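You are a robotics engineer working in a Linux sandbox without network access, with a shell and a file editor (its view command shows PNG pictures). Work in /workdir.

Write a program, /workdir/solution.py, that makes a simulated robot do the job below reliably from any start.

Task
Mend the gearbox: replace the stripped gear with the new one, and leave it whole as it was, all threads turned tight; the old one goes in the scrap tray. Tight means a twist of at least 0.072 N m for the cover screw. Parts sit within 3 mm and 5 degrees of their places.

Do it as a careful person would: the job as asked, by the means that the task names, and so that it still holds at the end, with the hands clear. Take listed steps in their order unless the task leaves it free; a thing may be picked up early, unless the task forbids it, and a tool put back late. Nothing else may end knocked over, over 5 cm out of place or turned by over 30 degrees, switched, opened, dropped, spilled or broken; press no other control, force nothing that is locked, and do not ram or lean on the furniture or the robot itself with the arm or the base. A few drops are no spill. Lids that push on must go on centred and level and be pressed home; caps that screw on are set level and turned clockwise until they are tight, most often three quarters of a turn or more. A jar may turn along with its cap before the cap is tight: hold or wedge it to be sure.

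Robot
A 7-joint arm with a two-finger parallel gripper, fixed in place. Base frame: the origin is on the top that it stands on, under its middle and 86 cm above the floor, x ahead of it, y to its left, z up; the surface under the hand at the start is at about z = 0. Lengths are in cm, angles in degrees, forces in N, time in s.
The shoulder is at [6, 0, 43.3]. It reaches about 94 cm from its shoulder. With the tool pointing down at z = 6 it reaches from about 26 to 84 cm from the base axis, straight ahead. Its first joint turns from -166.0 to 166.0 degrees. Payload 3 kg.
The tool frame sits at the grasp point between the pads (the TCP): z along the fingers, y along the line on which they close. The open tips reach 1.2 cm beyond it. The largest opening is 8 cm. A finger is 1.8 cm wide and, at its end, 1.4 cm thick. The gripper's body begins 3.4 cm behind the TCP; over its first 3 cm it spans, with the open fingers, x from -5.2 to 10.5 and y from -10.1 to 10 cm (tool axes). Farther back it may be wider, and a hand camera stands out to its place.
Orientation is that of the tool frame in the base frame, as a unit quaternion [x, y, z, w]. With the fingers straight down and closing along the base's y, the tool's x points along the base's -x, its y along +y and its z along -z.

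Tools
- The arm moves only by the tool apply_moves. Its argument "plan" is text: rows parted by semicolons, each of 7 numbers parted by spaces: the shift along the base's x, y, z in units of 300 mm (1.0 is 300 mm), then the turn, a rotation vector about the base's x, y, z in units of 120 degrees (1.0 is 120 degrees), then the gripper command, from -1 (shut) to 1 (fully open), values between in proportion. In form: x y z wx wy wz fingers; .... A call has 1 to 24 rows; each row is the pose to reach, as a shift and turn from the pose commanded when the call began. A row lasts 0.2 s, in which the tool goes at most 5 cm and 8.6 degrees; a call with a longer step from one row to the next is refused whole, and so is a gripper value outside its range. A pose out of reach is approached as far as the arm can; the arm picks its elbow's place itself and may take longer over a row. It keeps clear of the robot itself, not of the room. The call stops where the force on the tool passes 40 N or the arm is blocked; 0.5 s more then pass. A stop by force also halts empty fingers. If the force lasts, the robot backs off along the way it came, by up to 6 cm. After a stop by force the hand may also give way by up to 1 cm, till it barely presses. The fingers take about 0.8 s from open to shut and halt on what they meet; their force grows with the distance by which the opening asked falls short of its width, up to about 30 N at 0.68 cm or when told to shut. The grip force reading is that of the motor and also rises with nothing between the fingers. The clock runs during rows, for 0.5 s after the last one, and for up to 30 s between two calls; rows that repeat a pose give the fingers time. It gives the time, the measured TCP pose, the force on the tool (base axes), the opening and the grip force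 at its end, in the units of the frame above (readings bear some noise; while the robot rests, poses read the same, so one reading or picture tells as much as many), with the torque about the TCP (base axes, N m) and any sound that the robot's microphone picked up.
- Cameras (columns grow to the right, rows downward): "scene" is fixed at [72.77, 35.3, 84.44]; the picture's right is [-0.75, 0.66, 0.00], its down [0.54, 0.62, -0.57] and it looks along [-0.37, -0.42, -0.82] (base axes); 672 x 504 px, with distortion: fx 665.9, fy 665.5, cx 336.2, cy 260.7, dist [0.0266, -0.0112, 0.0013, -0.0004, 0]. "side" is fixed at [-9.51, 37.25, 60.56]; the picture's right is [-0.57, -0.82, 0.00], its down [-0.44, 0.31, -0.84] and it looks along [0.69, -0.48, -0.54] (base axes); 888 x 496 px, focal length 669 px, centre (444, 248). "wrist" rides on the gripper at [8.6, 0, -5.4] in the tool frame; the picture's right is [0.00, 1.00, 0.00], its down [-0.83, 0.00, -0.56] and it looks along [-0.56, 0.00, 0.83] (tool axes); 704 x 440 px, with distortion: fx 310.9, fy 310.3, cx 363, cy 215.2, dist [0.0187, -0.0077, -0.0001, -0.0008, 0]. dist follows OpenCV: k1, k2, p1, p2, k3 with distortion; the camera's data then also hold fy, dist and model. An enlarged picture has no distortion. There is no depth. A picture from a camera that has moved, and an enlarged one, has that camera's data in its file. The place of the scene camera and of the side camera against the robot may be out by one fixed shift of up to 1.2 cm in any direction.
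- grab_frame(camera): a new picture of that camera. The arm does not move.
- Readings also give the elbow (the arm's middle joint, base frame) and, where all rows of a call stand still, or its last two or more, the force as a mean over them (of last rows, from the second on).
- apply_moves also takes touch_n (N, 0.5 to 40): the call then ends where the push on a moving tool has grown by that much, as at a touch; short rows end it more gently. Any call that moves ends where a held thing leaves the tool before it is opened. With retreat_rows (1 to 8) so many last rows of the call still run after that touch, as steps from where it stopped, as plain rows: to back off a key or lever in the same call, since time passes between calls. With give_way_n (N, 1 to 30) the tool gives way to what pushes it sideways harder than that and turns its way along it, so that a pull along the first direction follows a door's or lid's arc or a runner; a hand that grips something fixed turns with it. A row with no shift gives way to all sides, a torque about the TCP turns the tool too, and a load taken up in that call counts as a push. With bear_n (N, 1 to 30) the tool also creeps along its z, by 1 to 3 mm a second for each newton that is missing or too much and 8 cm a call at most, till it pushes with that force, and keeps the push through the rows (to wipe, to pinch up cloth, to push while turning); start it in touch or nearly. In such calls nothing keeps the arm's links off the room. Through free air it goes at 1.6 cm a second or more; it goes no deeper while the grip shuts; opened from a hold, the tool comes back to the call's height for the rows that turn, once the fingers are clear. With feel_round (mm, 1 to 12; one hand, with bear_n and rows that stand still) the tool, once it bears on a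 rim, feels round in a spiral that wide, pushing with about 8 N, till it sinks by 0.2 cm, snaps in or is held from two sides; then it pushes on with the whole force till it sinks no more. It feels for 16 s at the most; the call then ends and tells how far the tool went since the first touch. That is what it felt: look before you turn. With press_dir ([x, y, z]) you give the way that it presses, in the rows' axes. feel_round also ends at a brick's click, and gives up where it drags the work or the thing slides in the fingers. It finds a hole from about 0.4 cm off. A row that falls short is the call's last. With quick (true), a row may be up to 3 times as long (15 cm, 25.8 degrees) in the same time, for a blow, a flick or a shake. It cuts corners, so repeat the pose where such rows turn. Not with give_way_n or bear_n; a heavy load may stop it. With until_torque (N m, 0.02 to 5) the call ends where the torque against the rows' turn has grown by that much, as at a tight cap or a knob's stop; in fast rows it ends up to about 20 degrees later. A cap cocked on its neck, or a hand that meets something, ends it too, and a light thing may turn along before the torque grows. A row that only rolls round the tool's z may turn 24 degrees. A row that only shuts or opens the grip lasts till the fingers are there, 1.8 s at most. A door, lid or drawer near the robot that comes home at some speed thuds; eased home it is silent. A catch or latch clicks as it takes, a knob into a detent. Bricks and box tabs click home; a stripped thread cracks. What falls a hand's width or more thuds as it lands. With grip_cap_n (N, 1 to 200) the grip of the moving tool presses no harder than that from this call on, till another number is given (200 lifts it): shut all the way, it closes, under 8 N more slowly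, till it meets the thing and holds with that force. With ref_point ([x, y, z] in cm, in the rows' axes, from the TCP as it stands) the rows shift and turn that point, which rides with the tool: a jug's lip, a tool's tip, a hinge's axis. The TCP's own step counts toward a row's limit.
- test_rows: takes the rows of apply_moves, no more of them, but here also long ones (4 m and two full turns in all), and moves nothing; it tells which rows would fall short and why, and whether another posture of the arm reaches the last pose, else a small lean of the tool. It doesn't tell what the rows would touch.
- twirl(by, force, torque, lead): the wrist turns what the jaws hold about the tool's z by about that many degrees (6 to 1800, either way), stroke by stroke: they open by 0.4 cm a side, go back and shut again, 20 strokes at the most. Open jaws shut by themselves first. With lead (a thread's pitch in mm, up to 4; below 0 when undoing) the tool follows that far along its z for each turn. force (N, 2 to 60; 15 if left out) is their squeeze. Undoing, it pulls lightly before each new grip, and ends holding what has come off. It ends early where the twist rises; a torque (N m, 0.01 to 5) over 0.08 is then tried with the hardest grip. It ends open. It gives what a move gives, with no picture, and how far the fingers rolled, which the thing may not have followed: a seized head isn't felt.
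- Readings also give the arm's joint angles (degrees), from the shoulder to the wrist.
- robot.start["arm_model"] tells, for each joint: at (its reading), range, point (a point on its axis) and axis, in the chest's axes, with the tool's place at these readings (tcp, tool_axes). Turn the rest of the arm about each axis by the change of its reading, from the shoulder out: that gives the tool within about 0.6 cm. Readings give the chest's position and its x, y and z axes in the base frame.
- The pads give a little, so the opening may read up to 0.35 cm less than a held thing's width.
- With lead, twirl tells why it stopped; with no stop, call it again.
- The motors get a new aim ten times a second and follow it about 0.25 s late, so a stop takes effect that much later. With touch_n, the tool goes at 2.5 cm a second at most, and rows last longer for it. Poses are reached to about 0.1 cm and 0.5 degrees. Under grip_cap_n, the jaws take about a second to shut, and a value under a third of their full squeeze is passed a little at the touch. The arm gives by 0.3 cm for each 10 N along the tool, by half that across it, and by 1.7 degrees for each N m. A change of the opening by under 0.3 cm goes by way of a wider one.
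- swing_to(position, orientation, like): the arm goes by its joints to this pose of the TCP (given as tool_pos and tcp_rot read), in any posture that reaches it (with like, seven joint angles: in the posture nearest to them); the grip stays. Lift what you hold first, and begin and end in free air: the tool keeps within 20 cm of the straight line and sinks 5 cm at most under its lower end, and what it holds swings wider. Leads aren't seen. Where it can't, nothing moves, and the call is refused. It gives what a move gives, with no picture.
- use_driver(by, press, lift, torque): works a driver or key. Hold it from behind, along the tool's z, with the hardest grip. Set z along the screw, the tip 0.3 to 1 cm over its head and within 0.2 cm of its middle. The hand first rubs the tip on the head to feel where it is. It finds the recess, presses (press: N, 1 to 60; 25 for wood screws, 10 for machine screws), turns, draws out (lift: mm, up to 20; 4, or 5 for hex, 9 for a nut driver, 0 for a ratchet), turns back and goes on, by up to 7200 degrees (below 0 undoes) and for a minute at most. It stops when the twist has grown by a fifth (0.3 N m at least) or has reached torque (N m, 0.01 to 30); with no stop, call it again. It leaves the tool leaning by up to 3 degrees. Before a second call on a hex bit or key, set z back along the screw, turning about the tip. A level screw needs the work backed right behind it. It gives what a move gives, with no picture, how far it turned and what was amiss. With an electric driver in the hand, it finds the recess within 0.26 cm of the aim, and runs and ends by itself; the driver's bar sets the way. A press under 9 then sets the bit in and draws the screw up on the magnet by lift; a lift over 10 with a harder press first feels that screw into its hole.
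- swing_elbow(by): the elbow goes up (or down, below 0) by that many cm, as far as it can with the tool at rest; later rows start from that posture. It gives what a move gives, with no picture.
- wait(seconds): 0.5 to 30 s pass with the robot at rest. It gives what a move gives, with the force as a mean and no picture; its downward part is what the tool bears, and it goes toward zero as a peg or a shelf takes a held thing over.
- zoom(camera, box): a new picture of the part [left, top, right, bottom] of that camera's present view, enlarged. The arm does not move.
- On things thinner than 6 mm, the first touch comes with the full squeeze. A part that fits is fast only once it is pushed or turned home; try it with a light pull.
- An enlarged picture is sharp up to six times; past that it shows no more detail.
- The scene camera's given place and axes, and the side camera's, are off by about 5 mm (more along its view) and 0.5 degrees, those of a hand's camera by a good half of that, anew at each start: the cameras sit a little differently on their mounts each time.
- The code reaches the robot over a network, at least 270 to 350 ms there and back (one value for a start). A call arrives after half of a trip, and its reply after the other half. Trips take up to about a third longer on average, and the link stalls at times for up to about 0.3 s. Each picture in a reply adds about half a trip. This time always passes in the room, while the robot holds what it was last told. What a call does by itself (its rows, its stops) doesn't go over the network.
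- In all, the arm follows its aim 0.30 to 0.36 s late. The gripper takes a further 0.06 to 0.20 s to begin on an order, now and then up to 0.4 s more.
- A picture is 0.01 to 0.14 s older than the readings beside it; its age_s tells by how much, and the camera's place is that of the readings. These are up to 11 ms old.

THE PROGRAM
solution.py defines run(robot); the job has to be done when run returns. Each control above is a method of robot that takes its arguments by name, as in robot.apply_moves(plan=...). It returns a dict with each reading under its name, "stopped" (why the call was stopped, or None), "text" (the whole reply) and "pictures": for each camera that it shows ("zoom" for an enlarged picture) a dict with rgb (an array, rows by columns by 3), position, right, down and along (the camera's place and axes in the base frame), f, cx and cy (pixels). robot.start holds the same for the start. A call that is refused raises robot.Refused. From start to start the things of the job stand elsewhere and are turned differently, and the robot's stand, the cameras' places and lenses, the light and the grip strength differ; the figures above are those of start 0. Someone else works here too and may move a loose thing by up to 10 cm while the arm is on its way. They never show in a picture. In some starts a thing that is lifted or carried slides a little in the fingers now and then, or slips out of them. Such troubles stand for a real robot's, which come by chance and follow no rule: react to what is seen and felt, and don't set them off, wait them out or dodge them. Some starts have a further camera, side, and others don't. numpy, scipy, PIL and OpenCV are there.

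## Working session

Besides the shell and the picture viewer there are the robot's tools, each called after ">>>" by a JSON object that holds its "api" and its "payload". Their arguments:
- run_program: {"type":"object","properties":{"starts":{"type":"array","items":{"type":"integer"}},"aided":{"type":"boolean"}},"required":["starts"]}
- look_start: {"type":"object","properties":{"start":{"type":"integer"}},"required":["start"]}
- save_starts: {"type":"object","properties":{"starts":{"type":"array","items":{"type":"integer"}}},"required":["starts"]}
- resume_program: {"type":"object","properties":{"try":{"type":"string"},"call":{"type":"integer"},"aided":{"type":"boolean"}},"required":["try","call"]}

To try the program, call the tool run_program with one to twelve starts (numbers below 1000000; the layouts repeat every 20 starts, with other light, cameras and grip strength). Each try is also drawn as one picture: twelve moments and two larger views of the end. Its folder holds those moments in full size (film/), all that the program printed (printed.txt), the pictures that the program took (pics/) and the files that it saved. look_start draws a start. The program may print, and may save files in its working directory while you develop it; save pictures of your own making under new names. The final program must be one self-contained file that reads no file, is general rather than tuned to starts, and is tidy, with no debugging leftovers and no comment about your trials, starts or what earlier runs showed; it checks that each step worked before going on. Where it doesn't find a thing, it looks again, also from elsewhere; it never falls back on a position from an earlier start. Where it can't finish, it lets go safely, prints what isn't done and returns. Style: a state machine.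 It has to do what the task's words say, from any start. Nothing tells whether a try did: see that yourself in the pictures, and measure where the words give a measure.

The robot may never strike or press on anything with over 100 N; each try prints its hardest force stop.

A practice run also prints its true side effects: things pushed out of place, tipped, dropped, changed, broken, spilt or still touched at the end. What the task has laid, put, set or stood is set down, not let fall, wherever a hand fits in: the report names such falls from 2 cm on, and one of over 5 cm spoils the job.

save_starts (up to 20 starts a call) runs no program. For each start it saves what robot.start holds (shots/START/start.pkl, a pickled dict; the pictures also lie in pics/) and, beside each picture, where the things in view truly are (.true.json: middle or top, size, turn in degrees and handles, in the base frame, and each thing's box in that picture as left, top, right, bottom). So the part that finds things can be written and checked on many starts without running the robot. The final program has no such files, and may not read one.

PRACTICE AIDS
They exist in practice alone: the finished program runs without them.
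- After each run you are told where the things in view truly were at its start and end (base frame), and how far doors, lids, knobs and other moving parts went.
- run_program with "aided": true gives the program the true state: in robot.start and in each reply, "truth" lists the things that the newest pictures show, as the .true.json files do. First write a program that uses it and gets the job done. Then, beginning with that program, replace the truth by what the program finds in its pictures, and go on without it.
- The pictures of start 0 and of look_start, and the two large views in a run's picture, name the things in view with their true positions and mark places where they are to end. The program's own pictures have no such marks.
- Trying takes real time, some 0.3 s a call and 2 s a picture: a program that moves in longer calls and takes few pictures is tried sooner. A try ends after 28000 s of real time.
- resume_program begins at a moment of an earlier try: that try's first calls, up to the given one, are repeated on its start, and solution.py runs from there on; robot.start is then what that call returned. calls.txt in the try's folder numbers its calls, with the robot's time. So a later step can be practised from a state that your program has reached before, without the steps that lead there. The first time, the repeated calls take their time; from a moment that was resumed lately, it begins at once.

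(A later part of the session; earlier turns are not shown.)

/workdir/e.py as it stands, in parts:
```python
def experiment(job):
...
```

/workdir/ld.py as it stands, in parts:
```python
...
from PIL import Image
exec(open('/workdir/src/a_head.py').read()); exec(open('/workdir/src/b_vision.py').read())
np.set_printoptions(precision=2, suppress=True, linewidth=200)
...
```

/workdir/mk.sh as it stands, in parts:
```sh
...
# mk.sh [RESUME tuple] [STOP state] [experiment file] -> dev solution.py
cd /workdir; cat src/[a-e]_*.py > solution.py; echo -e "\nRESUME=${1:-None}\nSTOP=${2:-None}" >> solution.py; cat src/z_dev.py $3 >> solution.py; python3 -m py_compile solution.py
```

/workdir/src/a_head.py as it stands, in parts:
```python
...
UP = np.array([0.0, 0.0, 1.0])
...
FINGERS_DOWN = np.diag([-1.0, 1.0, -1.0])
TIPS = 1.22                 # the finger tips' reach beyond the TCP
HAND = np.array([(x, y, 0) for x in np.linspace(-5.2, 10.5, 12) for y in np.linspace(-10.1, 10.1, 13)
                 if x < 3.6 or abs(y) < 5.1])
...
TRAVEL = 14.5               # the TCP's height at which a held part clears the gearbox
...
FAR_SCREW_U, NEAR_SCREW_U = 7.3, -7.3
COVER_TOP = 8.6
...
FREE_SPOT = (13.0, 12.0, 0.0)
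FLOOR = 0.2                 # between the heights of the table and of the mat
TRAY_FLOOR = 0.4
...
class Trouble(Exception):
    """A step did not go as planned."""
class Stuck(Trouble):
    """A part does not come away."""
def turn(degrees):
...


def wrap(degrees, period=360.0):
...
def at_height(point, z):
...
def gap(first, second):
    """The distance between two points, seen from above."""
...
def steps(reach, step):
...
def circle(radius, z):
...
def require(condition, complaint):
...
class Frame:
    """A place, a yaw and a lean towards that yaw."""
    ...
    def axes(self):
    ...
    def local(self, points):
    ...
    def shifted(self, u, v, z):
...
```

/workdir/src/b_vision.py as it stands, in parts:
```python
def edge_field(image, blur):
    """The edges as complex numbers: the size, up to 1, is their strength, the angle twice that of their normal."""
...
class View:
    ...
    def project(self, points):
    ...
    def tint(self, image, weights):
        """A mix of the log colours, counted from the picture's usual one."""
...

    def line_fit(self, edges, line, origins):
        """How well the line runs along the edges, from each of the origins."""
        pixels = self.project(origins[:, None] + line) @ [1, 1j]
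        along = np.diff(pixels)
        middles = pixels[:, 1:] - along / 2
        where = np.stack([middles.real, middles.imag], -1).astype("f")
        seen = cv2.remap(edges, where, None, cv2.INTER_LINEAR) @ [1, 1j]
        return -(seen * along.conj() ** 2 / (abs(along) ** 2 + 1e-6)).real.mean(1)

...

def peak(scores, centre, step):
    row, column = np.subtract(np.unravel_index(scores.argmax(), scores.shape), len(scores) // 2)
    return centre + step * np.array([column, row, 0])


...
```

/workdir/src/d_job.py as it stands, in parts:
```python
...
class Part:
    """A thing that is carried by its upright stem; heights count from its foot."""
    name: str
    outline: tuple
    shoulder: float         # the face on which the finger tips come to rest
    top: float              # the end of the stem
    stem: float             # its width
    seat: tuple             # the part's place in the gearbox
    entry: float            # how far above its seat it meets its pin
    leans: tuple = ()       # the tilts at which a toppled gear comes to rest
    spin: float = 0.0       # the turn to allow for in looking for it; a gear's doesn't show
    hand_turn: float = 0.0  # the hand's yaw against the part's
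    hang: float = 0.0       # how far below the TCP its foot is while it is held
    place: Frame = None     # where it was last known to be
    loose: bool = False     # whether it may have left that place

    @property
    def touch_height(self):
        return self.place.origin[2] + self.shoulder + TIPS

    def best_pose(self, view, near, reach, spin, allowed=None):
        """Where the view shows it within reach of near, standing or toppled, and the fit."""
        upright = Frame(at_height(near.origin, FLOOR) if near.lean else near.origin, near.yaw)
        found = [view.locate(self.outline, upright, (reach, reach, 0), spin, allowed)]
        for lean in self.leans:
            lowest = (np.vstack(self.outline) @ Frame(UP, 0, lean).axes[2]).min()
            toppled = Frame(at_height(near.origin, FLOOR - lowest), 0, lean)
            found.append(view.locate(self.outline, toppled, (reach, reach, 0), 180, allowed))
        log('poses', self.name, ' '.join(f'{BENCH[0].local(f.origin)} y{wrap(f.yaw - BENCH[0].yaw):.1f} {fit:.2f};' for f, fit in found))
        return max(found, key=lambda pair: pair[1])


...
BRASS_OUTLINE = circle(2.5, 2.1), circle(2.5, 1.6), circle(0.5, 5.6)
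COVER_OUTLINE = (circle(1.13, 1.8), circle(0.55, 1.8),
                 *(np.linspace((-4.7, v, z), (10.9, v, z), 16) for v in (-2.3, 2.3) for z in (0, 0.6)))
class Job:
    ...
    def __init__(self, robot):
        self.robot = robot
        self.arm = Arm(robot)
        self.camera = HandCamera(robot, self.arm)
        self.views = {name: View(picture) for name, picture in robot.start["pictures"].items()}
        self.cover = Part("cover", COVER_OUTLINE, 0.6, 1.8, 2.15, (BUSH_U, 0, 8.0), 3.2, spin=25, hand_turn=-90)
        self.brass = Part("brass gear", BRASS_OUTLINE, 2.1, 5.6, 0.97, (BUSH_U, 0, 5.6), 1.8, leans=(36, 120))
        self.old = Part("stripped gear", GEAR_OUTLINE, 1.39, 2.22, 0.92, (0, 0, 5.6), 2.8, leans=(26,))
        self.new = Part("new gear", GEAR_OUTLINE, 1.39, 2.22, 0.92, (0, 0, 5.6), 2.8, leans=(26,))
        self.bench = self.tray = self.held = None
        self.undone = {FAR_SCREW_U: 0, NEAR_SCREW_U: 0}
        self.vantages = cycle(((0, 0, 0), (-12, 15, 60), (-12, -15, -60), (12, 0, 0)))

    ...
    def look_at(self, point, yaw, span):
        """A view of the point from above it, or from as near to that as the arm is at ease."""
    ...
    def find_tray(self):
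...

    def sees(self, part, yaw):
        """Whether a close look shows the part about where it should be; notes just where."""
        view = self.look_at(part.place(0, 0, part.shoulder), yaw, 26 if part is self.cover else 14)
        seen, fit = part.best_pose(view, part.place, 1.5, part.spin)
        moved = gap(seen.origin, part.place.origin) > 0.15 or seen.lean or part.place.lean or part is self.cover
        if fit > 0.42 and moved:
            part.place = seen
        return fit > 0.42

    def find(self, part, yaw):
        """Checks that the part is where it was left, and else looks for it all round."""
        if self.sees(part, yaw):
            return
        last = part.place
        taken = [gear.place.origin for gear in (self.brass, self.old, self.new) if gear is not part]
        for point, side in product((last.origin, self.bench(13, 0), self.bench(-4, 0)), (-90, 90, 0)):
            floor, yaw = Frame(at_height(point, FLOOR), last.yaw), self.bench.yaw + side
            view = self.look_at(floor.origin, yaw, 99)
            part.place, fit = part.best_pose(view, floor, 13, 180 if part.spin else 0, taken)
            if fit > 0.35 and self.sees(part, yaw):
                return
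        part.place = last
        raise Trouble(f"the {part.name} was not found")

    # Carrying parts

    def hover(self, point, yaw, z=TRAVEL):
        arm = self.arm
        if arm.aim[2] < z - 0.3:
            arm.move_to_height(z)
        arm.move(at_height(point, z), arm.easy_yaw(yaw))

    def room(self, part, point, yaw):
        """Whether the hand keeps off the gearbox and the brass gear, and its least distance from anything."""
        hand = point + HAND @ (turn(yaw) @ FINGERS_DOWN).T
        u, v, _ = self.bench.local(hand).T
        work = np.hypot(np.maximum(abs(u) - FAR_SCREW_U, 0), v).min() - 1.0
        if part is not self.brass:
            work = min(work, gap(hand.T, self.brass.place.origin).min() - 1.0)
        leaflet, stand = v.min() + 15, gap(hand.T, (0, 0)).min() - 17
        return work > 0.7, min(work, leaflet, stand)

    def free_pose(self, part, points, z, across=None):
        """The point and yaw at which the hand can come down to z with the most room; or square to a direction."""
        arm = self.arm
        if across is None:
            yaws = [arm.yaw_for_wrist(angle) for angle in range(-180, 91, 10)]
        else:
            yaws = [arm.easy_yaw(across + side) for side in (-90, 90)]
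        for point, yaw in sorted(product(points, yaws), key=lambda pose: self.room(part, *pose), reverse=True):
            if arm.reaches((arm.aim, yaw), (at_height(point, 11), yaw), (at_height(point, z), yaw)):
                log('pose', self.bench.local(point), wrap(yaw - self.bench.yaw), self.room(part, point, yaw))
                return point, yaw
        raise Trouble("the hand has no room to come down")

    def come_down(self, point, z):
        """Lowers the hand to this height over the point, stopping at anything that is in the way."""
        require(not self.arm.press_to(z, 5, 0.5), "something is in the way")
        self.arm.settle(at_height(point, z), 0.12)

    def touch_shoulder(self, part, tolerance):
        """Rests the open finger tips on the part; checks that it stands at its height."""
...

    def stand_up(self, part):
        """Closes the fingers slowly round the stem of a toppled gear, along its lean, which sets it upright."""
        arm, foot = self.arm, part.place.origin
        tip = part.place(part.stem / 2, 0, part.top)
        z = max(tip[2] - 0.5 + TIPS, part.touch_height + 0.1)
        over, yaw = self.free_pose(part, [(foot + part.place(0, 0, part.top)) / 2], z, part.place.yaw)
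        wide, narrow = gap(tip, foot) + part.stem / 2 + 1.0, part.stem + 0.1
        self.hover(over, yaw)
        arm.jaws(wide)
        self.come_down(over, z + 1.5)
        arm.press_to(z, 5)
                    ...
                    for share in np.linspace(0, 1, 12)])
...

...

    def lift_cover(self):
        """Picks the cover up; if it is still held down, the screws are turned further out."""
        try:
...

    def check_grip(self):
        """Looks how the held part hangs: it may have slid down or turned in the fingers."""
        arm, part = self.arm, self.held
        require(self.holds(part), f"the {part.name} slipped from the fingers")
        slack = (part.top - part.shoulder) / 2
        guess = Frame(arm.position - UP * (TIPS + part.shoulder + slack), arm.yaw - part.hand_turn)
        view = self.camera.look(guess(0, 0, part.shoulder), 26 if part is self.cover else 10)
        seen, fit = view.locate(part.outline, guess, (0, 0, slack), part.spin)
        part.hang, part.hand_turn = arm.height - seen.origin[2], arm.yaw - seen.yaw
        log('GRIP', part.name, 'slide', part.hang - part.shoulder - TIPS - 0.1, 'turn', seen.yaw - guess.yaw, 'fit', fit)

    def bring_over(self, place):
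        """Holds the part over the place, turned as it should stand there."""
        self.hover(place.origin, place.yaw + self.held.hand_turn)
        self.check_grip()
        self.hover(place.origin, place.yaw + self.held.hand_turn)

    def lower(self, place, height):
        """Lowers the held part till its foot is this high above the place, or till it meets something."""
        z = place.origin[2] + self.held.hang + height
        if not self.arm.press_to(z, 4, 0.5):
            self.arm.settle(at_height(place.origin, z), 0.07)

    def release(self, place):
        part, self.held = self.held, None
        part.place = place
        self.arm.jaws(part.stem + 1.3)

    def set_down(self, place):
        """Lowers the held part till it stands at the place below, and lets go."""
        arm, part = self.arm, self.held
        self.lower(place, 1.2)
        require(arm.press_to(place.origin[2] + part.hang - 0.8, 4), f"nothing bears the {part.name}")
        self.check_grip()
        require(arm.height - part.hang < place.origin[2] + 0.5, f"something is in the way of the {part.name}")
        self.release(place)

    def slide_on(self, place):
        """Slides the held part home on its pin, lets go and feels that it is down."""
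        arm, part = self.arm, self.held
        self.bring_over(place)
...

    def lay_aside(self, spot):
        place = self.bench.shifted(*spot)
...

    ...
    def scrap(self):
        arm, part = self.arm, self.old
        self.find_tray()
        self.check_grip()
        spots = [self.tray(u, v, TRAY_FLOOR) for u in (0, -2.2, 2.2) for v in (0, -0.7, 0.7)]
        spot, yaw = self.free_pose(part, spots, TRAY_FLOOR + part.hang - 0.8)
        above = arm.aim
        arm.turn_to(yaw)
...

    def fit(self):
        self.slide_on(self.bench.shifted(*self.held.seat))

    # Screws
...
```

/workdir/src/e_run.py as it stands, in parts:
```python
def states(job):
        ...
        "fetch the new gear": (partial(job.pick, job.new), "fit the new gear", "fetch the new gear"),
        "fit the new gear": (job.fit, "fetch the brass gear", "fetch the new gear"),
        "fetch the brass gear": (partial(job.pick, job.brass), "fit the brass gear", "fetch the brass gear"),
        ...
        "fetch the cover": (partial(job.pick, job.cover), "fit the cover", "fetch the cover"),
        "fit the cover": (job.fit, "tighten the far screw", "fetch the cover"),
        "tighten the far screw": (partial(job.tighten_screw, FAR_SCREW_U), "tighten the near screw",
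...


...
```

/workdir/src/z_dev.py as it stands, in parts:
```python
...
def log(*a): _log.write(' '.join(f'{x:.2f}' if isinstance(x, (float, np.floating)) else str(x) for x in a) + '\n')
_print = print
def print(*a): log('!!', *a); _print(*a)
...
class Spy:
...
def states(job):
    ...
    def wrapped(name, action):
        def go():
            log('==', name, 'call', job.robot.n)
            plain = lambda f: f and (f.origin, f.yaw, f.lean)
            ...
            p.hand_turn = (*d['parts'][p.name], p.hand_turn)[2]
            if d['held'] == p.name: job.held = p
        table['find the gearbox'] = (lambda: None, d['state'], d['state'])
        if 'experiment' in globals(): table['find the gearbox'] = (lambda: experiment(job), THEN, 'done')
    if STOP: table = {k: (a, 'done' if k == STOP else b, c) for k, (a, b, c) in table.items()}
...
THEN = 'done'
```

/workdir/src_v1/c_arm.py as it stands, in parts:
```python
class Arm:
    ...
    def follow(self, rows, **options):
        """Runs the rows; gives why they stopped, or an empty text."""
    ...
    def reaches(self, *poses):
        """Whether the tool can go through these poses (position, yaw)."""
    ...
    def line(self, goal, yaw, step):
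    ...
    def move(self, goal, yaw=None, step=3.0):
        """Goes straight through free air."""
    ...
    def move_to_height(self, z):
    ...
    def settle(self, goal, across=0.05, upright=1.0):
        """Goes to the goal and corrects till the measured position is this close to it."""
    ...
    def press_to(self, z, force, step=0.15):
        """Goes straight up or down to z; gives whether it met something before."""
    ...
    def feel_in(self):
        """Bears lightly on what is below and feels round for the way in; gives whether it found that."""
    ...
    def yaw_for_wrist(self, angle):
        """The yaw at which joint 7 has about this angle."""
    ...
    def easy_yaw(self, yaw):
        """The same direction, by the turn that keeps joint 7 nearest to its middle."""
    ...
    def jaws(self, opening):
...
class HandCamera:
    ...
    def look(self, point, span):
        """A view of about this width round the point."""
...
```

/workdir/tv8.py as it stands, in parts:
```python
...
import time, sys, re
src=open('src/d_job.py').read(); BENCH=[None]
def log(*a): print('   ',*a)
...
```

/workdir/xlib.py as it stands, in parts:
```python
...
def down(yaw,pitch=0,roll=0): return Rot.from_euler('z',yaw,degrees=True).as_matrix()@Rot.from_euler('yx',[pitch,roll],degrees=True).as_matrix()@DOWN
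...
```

View /workdir/view/m.png

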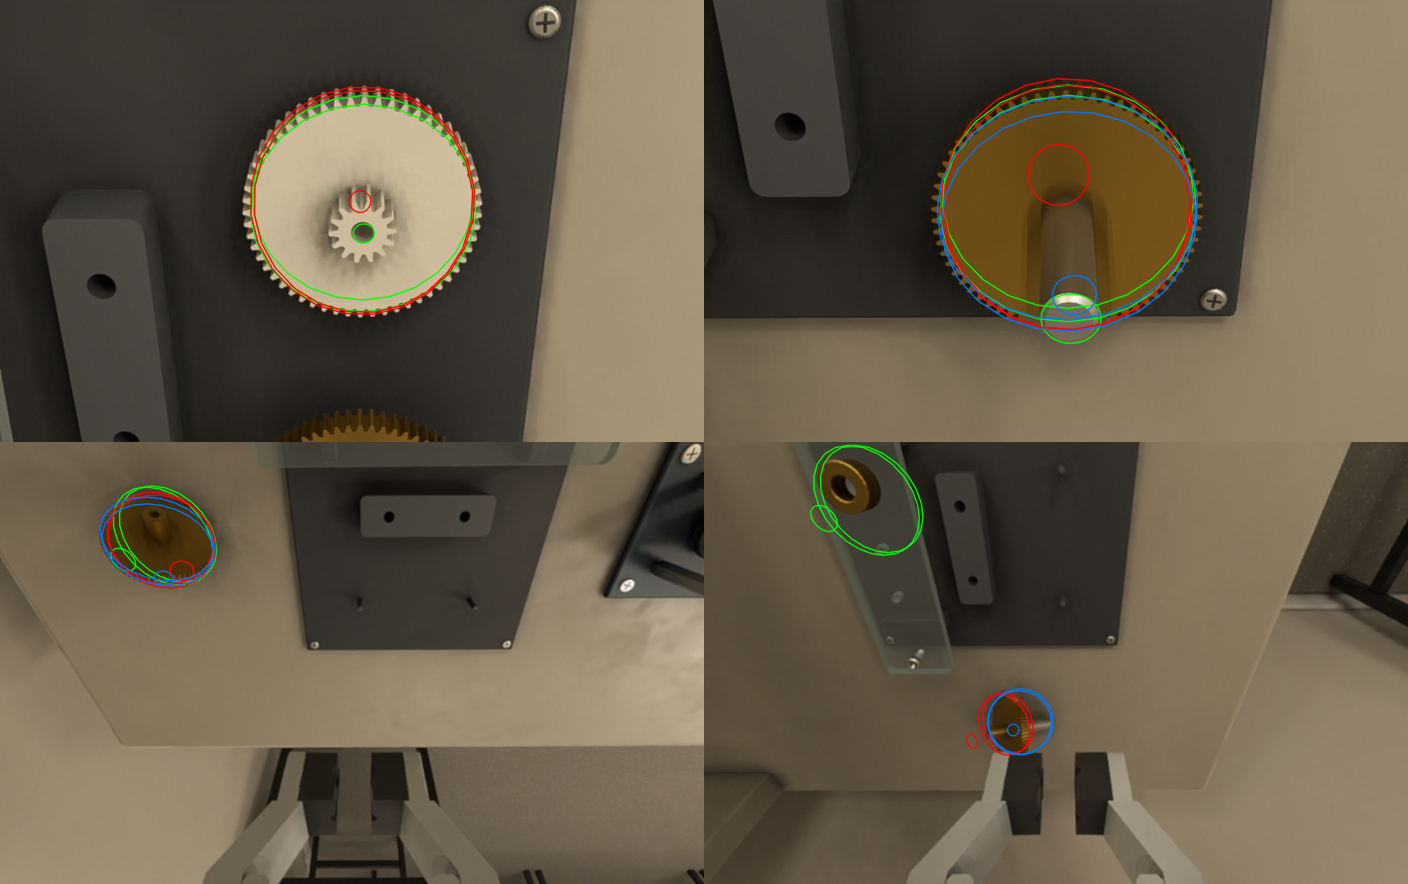

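```bash
cd /workdir; python3 - <<'E'
p='src/b_vision.py'; s=open(p).read()
a=s.index('    def line_fit('); b=s.index('def peak(')
s=s[:a]+'''    def edges(self, blur, point):
        """The picture's edge field, smoothed over this many cm at the point's distance."""
        blur *= self.picture["f"] / max(5.0, (point - self.position) @ self.axes[:, 2])
        field = edge_field(self.colour, blur)
        return cv2.GaussianBlur(np.dstack([field.real, field.imag]).astype("f"), (0, 0), 0.6 * blur)

    def line_fit(self, edges, line, origins):
        """How well the line runs along the edges, from each of the origins."""
        pixels = self.project(origins[:, None] + line) @ [1, 1j]
        along = np.diff(pixels)
        middles = pixels[:, 1:] - along / 2
        seen = cv2.remap(edges, np.dstack([middles.real, middles.imag]).astype("f"), None, cv2.INTER_LINEAR) @ [1, 1j]
        return -(seen * along.conj() ** 2 / (abs(along) ** 2 + 1e-6)).real.mean(1)

    def golden(self, points):
        """Which of the points have brass about them in the picture."""
        gold = cv2.blur((self.tint(self.colour, [0.5, 0.5, -1]) > 0.25).astype("f"), (31, 31))
        return cv2.remap(gold, self.project(points[:, None]).astype("f"), None, cv2.INTER_NEAREST)[:, 0] > 0.1


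def locate(views, outline, guess, reach, spin=0.0, allowed=None):
    """The frame within reach (x, y, z) and spin of guess in which the outline fits the views best, and the fit."""
    arm = np.linalg.norm((np.vstack(outline) @ guess.axes.T)[:, :2], axis=1).max()
    for step, blur in ((0.2, 0.15), (0.08, 0.1), (0.02, 0.08)):
        fields = [(view, view.edges(blur, guess.origin)) for view in views]
        origins = guess.origin + np.stack(np.meshgrid(*(steps(half, step) for half in reach)), -1).reshape(-1, 3)
        origins = origins[allowed(origins)] if allowed else origins
        if not len(origins):
            return guess, 0.0
        best, swing = (guess, -1.0), np.degrees(2 * step / arm)
        for angle in steps(spin, swing):
            lines = [line @ (turn(angle) @ guess.axes).T for line in outline]
            fits = np.mean([view.line_fit(edges, line, origins) for view, edges in fields for line in lines], 0)
            if fits.max() > best[1]:
                best = Frame(origins[fits.argmax()], guess.yaw + angle, guess.lean), fits.max()
        guess, reach, spin, allowed = best[0], np.minimum(reach, step), min(spin, swing), None
    return best


'''+s[b:]
open(p,'w').write(s)

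p='src/d_job.py'; s=open(p).read()
a=s.index('    def best_pose('); b=s.index('COVER_OUTLINE =')
s=s[:a]+'''    def best_pose(self, views, near, reach, allowed):
        """Where the views show it on the bench within reach of near, standing or toppled, and the fit."""
        found = []
        for lean, height in ((0, 0), *self.leans):
            guess = Frame(at_height(near, FLOOR + height), 0, lean)
            found.append(locate(views, self.outline, guess, reach, 180 if lean or self.spin else 0, allowed))
        log('poses', self.name, ' '.join(f'{BENCH[0].local(f.origin)} y{wrap(f.yaw - BENCH[0].yaw):.1f} {fit:.2f};' for f, fit in found))
        return max(found, key=lambda pair: pair[1])


GEAR_OUTLINE = circle(2.2, 1.39), circle(0.2, 2.22)
BRASS_OUTLINE = circle(2.5, 2.1), circle(0.5, 5.6)
'''+s[b:]
s=s.replace("# the tilts at which a toppled gear comes to rest","# the ways in which it rests when toppled: its lean and its foot's height")
s=s.replace("leans=(36, 120)","leans=((36, 0.2), (120, 3.2))").replace("leans=(26,)","leans=((26, 0.15),)")
a=s.index('    def sees('); b=s.index('    # Carrying parts')
s=s[:a]+'''    def find(self, part, yaw):
        """Checks from two sides that the part stands where it was left, and else searches for it."""
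        for side in () if part.place.lean else (0, 60):
            view = self.look_at(part.place(0, 0, part.shoulder), yaw + side, 26 if part is self.cover else 10)
            seen, fit = locate([view], part.outline, part.place, (1, 1, 0), part.spin)
            log('find', part.name, fit, part.place.local(seen.origin), seen.yaw - part.place.yaw)
            if fit > 0.45:
                if part is self.cover or gap(seen.origin, part.place.origin) > 0.15:
                    part.place = seen
                return
        self.search(part)

    def search(self, part):
        """Looks for a part that has fallen or been moved: round the hand, its last place and the gearbox."""
        def possible(origins):
            if part is self.brass:
                return np.any([view.golden(origins * [1, 1, 0] + 2 * UP) for view in views], 0)
            return np.all([gap(origins.T, gear.place.origin) > 3 for gear in (self.old, self.new) if gear is not part], 0)

        for point in (self.arm.aim, part.place.origin, self.bench(12, 6), self.bench(20, 0), self.bench(-4, 0)):
            for reach, span, least in (((16, 16, 0), 99, 0.2), ((3, 3, 0.2), 26 if part is self.cover else 14, 0.33)):
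                views = [self.look_at(at_height(point, 2), self.bench.yaw + side, span) for side in (-100, 0, 100)]
                seen, fit = part.best_pose(views, point, reach, possible)
                if fit < least:
                    break
                point = seen(0, 0, part.shoulder)
            else:
                part.place = seen
                return
        raise Trouble(f"the {part.name} was not found")

'''+s[b:]
a=s.index('    def room('); b=s.index('    def come_down(')
s=s[:a]+'''    def room(self, part, point, yaw):
        """The hand's distance from the gearbox and the brass gear, and from the leaflet and the robot's stand."""
        hand = point + HAND @ (turn(yaw) @ FINGERS_DOWN).T
        u, v, _ = self.bench.local(hand).T
        work = np.hypot(np.maximum(abs(u) - FAR_SCREW_U, 0), v).min() - 1.0
        if part is not self.brass:
            work = min(work, gap(hand.T, self.brass.place.origin).min() - 1.0)
        return work, min(v.min() + 15, gap(hand.T, (0, 0)).min() - 17)

    def free_pose(self, part, points, yaws, z, enough=0.9):
        """The first point and yaw at which the hand can come down to z with enough room, else with the most."""
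        def merit(pose):
            work, others = self.room(part, *pose)
            return work > 0.7, min(work, others, enough)

        arm = self.arm
        for point, yaw in sorted(product(points, map(arm.easy_yaw, yaws)), key=merit, reverse=True):
            if arm.reaches((arm.aim, yaw), (at_height(point, 11), yaw), (at_height(point, z), yaw)):
                log('pose', self.bench.local(point), wrap(yaw - self.bench.yaw), np.array(self.room(part, point, yaw)))
                return point, yaw
        raise Trouble("the hand has no room to come down")

'''+s[b:]
a=s.index('    def stand_up('); b=s.index('    def lift_cover(')
s=s[:a]+'''    def roll_over(self, part):
        """Pushes a gear that lies on its side over onto its hub, with the fingers astride its stem."""
        arm, place = self.arm, part.place
        start, z = place(0, 0, part.top), place.origin[2] - 0.2 + TIPS
        _, yaw = self.free_pose(part, [place.origin], (place.yaw, place.yaw + 180), z)
        self.hover(start, yaw)
        arm.jaws(part.stem + 1.6)
        self.come_down(start, z)
        arm.follow(arm.line(at_height(place.origin, z), arm.yaw, 0.25), touch_n=8)

    def stand_up(self, part):
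        """Closes the fingers slowly round the stem of a leaning gear, along its lean, which sets it upright."""
        arm, place = self.arm, part.place
        foot, tip = place.origin, place(part.stem / 2, 0, part.top)
        over, z = (foot + place(0, 0, part.top)) / 2, max(tip[2] - 0.6 + TIPS, part.touch_height)
        _, yaw = self.free_pose(part, [over], (place.yaw - 90, place.yaw + 90), z)
        wide, narrow = gap(tip, foot) + part.stem / 2 + 1.0, part.stem + 0.1
        self.hover(over, yaw)
        arm.jaws(wide)
        self.come_down(over, z + 1.5)
        arm.press_to(z, 5)
        arm.follow([(at_height(over + (foot - over) * share, arm.aim[2]), arm.yaw, wide + (narrow - wide) * share)
                    for share in np.linspace(0, 1, 12)])
        arm.jaws(part.stem + 1.3)
        part.place = Frame(at_height(foot, FLOOR), place.yaw)

    def holds(self, part):
        return abs(self.arm.width - part.stem) < 0.3

    def take_hold(self, part):
        arm = self.arm
        self.hover(part.place.origin, part.place.yaw + part.hand_turn)
        arm.jaws(part.stem + 1.3)
        self.come_down(part.place.origin, part.touch_height + 1.5)
        self.touch_shoulder(part, 0.5)
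        arm.move_to_height(arm.aim[2] + 0.1)
        arm.jaws(0)
        require(self.holds(part), f"the fingers missed the {part.name}")
        part.hang = part.grip_height

    def pick(self, part):
        """Finds the part, sets it upright if need be, and lifts it off its pin."""
        if self.held is part:
            return
        arm = self.arm
        if part.loose:
            self.find(part, part.place.yaw + part.hand_turn)
        for _ in range(4):
            if part.place.lean:
                (self.roll_over if part.place.lean > 90 else self.stand_up)(part)
                self.find(part, arm.yaw)
        require(not part.place.lean, f"the {part.name} does not stand up")
        if part.touch_height < COVER_TOP - 1:
            turns = (-90, 90) if part is self.cover else sorted(range(-180, 180, 5), key=abs)
            _, yaw = self.free_pose(part, [part.place.origin], np.add(part.place.yaw, turns), part.touch_height)
            part.hand_turn = wrap(yaw - part.place.yaw)
        part.loose = True
        self.take_hold(part)
        gripped_at = arm.aim[2]
        if all(arm.press_to(gripped_at + part.entry + 0.5, 15, 0.25) for _ in range(3)):
            arm.press_to(gripped_at, 5)
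            raise Stuck(f"the {part.name} is stuck")
        self.held = part
        require(self.holds(part), f"the {part.name} slipped from the fingers")

'''+s[b:]
s=s.replace('''    @property
    def touch_height(self):''','''    @property
    def grip_height(self):
        return self.shoulder + TIPS + 0.1

    @property
    def touch_height(self):''')
a=s.index('    def check_grip('); b=s.index('    def lay_aside(')
s=s[:a]+'''    def check_grip(self):
        """Looks how the held part hangs: it may have slid down or turned in the fingers."""
        arm, part = self.arm, self.held
        require(self.holds(part), f"the {part.name} slipped from the fingers")
        slack = (part.top - part.shoulder) / 2
        guess = Frame(arm.position - UP * (part.grip_height + slack - 0.1), arm.yaw - part.hand_turn)
        view = self.camera.look(guess(0, 0, part.shoulder), 26 if part is self.cover else 10)
        if part is self.cover:
            seen, fit = locate([view], part.outline, guess, (0, 0, slack), part.spin)
        else:
            near_rim = part.outline[0][6:19] @ turn(part.hand_turn).T
            seen, fit = locate([view], (near_rim, near_rim - 0.5 * UP), guess, (0, 0, slack))
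        part.hang, part.hand_turn = arm.height - seen.origin[2], arm.yaw - seen.yaw
        log('GRIP', part.name, 'slide', part.hang - part.grip_height, 'turn', seen.yaw - guess.yaw, 'fit', fit)

    def bring_over(self, place):
        """Holds the part over the place, turned as it should stand there."""
        self.hover(place.origin, place.yaw + self.held.hand_turn)
        self.check_grip()
        self.hover(place.origin, place.yaw + self.held.hand_turn)

    def lower(self, place, height):
        """Lowers the held part till its foot is this high above the place, or till it meets something."""
        z = place.origin[2] + self.held.hang + height
        if not self.arm.press_to(z, 4, 0.5):
            self.arm.settle(at_height(place.origin, z), 0.07)

    def push_grip_home(self, z):
        """Presses the part on what bears it with a light grip, so that it slides back up to the finger tips."""
        arm = self.arm
        arm.follow([(arm.aim, arm.yaw, 0)] * 4, grip_cap_n=2)
        try:
            arm.press_to(z, 12)
        finally:
            arm.follow([(arm.aim, arm.yaw, 0)] * 4, grip_cap_n=200)

    def release(self, place):
        part, self.held = self.held, None
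        part.place = place
        self.arm.jaws(part.stem + 1.3)

    def set_down(self, place):
        """Lowers the held part till it stands at the place below, and lets go."""
        arm, part = self.arm, self.held
        self.lower(place, 1.2)
        require(arm.press_to(place.origin[2] + part.grip_height - 0.8, 4), f"nothing bears the {part.name}")
        require(self.holds(part), f"the {part.name} slipped from the fingers")
        require(arm.height < place.origin[2] + part.top + TIPS + 0.1, f"something is in the way of the {part.name}")
        self.release(place)

    def slide_on(self, place):
        """Slides the held part home on its pin, lets go and feels that it is down."""
        arm, part = self.arm, self.held
        home = place.origin[2] + part.grip_height
        self.bring_over(place)
        self.lower(place, part.entry + 0.7)
        for wiggle in (1, -1, 2.5, -2.5, 0):
            arm.press_to(home - 0.4, 3, 0.1)
            if arm.height > home + 0.06:
                arm.feel_in()
            if arm.height > home + 0.2:
                self.push_grip_home(home - 0.6)
            require(self.holds(part), f"the {part.name} slipped from the fingers")
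            if arm.height < home + 0.2:
                break
            self.check_grip()
            arm.move(at_height(place.origin, arm.height + 0.3), arm.easy_yaw(place.yaw + part.hand_turn + wiggle))
        else:
            raise Trouble(f"the {part.name} does not go onto its pin")
        self.release(place)
        arm.move_to_height(home + 0.4)
        self.touch_shoulder(part, 0.16)
        arm.move_to_height(TRAVEL)

'''+s[b:]
s=s.replace('''        spot, yaw = self.free_pose(part, spots, TRAY_FLOOR + part.hang - 0.8)
''','''        yaws = [arm.yaw_for_wrist(angle) for angle in range(-180, 91, 10)]
        spot, yaw = self.free_pose(part, spots, yaws, TRAY_FLOOR + part.grip_height - 0.8, enough=10)
''')
s=s.replace("        self.find_tray()\n        self.check_grip()\n","        self.find_tray()\n")
s=s.replace('''    def fit(self):
        self.slide_on(self.bench.shifted(*self.held.seat))
''','''    def fit_cover(self):
        self.slide_on(self.bench.shifted(*self.cover.seat))

    def fit_gear(self):
        """Carries the held gear low till it is over bare table, where a fall does least harm, then up and in."""
        arm, part = self.arm, self.held
        part.hand_turn = np.clip(wrap(part.hand_turn, 180), -45, 45)
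        if part.place.origin[2] < 3:
            self.check_grip()
            clear = max(part.place.origin[2] + part.entry + 0.5, 2.8)
            arm.move_to_height(clear + part.hang)
            arm.move(at_height(self.bench(*FREE_SPOT), arm.aim[2]), step=2.0)
        self.slide_on(self.bench.shifted(*part.seat))
''')
open(p,'w').write(s)
p='src/e_run.py'; s=open(p).read()
s=s.replace('"fit the cover": (job.fit,','"fit the cover": (job.fit_cover,').replace('(job.fit,','(job.fit_gear,'); open(p,'w').write(s)
p='src/z_dev.py'; s=open(p).read()
s=s.replace("_print = print","BENCH = [None]\n_print = print").replace("            log('==', name","            BENCH[0] = job.bench\n            log('==', name")
s=s.replace("(lambda: experiment(job), THEN, 'done')","(lambda: (BENCH.__setitem__(0, job.bench), experiment(job)), THEN, 'done')")
s=s.replace("            if d['held'] == p.name: job.held = p","            p.hang = p.grip_height\n            if d['held'] == p.name: job.held = p")
open(p,'w').write(s)
E
grep "^==" runs/027_start14/log.txt | sed -n '9,16p'
```

```text
== scrap the stripped gear call 220
== fetch the new gear call 238
== fit the new gear call 249
== fetch the brass gear call 262
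== fit the brass gear call 274
== fetch the cover call 286
== fit the cover call 298
== tighten the far screw call 310
```

```bash
cd /workdir; ls; cat mk.sh lg.sh; wc -l src/*.py; cat src/a_head.py
```

```text
__pycache__
core.py
dbg.py
e.py
geo.py
he005.pkl
kin.py
lay.py
ld.py
lg.sh
mk.sh
mont.py
pics
runs
shots
solution.py
src
src_v1
start0
t1.py
t2.py
tv1.py
tv2.py
tv3.py
tv4.py
tv5.py
tv6.py
tv7.py
tv8.py
tv9.py
view
xlib.py
#!/bin/bash
# mk.sh [RESUME tuple] [STOP state] [experiment file] -> dev solution.py
cd /workdir; cat src/[a-e]_*.py > solution.py; echo -e "\nRESUME=${1:-None}\nSTOP=${2:-None}" >> solution.py; cat src/z_dev.py $3 >> solution.py; python3 -m py_compile solution.py
#!/bin/bash
# lg.sh run 'from' 'to' [maxlines]: compact log
sed -n "/$2/,/$3/p" /workdir/runs/$1/log.txt | sed -E 's/stopped in row//; s/the force on the tool changed by as much as was asked/TOUCH/; s/ apply / /; s/ j7 -?[0-9]+ el-?[0-9]+//; s/ T -?[0-9.]+//; s/\{.touch_n.: ([0-9]+)\}/t\1/; s/ +/ /g; s/it sank and bears again, or is held from two sides/SANK/; s/the tool went since the first touch//' | cut -c1-${W:-190} | head -${4:-60}
  109 src/a_head.py
  202 src/b_vision.py
  178 src/c_arm.py
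  473 src/d_job.py
   54 src/e_run.py
   76 src/z_dev.py
 1092 total
"""Mends the gearbox: the stripped gear goes to the scrap tray and the new one takes its place.

Lengths are in cm, angles in degrees, forces in N and torques in N m. The bench frame has its
origin on the table under the gearbox's middle pin, u towards the parts mat and v to the left.
"""
from dataclasses import dataclass
from functools import partial
from itertools import cycle, product

import cv2
import numpy as np
from scipy.optimize import least_squares
from scipy.spatial.transform import Rotation

UP = np.array([0.0, 0.0, 1.0])

# The robot.
FINGERS_DOWN = np.diag([-1.0, 1.0, -1.0])
TIPS = 1.22                 # the finger tips' reach beyond the TCP
HAND = np.array([(x, y, 0) for x in np.linspace(-5.2, 10.5, 12) for y in np.linspace(-10.1, 10.1, 13)
                 if x < 3.6 or abs(y) < 5.1])
WRIST_MIDDLE = -45.0        # the middle of joint 7's range
WRIST_SHARE = 0.85          # the part of a roll that joint 7 takes
ELBOW_LEAN = 25.0
TRAVEL = 14.5               # the TCP's height at which a held part clears the gearbox

# The bench. A mark is a level circle: u, v, z and radius.
MAT_U = 22.6
BUSH_U = -3.12
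FAR_SCREW_U, NEAR_SCREW_U = 7.3, -7.3
COVER_TOP = 8.6
HEAD_TOP = 9.0              # of a screw that is home
GEAR_PEG = (19.0, 4.5, 0.4)
COVER_REST = (19.5, -5.4, 1.8)
SPARE_PEG = (26.2, 4.5, 0.4)
FREE_SPOT = (13.0, 12.0, 0.0)
FLOOR = 0.2                 # between the heights of the table and of the mat
TRAY_FLOOR = 0.4
TRAY_ROOM = (5.4, 3.9)      # half its inner length and width
BENCH_MARKS = ([(u, v, 0.69, 0.37) for u in (-9.02, 9.2) for v in (-3.51, 3.51)]
               + [(MAT_U + u, v, 0.53, 0.29) for u in (-6.9, 6.9) for v in (-7.9, 7.9)]
               + [(MAT_U + u, -0.8, 1.85, 0.28) for u in (-2, 2)] + [(BUSH_U, 0, 9.8, 1.08)])
TIGHT = 0.08                # the twist asked for, with a margin


class Trouble(Exception):
    """A step did not go as planned."""


class Stuck(Trouble):
    """A part does not come away."""


def turn(degrees):
    return Rotation.from_rotvec(UP * degrees, degrees=True).as_matrix()


def wrap(degrees, period=360.0):
    return (degrees + period / 2) % period - period / 2


def heading(vector):
    return np.degrees(np.arctan2(vector[1], vector[0]))


def at_height(point, z):
    return np.array([point[0], point[1], z], float)


def gap(first, second):
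    """The distance between two points, seen from above."""
    return np.hypot(first[0] - second[0], first[1] - second[1])


def steps(reach, step):
    count = int(np.ceil(reach / step))
    return np.arange(-count, count + 1) * reach / max(count, 1)


def circle(radius, z):
    return np.array([turn(angle) @ [radius, 0, z] for angle in range(0, 361, 15)])


def require(condition, complaint):
    if not condition:
        raise Trouble(complaint)


@dataclass
class Frame:
    """A place, a yaw and a lean towards that yaw."""
    origin: np.ndarray
    yaw: float
    lean: float = 0.0

    @property
    def axes(self):
        return Rotation.from_euler("yz", [self.lean, self.yaw], degrees=True).as_matrix()

    def __call__(self, u, v, z=0.0):
        return self.origin + self.axes @ [u, v, z]

    def local(self, points):
        return (points - self.origin) @ self.axes

    def shifted(self, u, v, z):
        return Frame(self(u, v, z), self.yaw)
```

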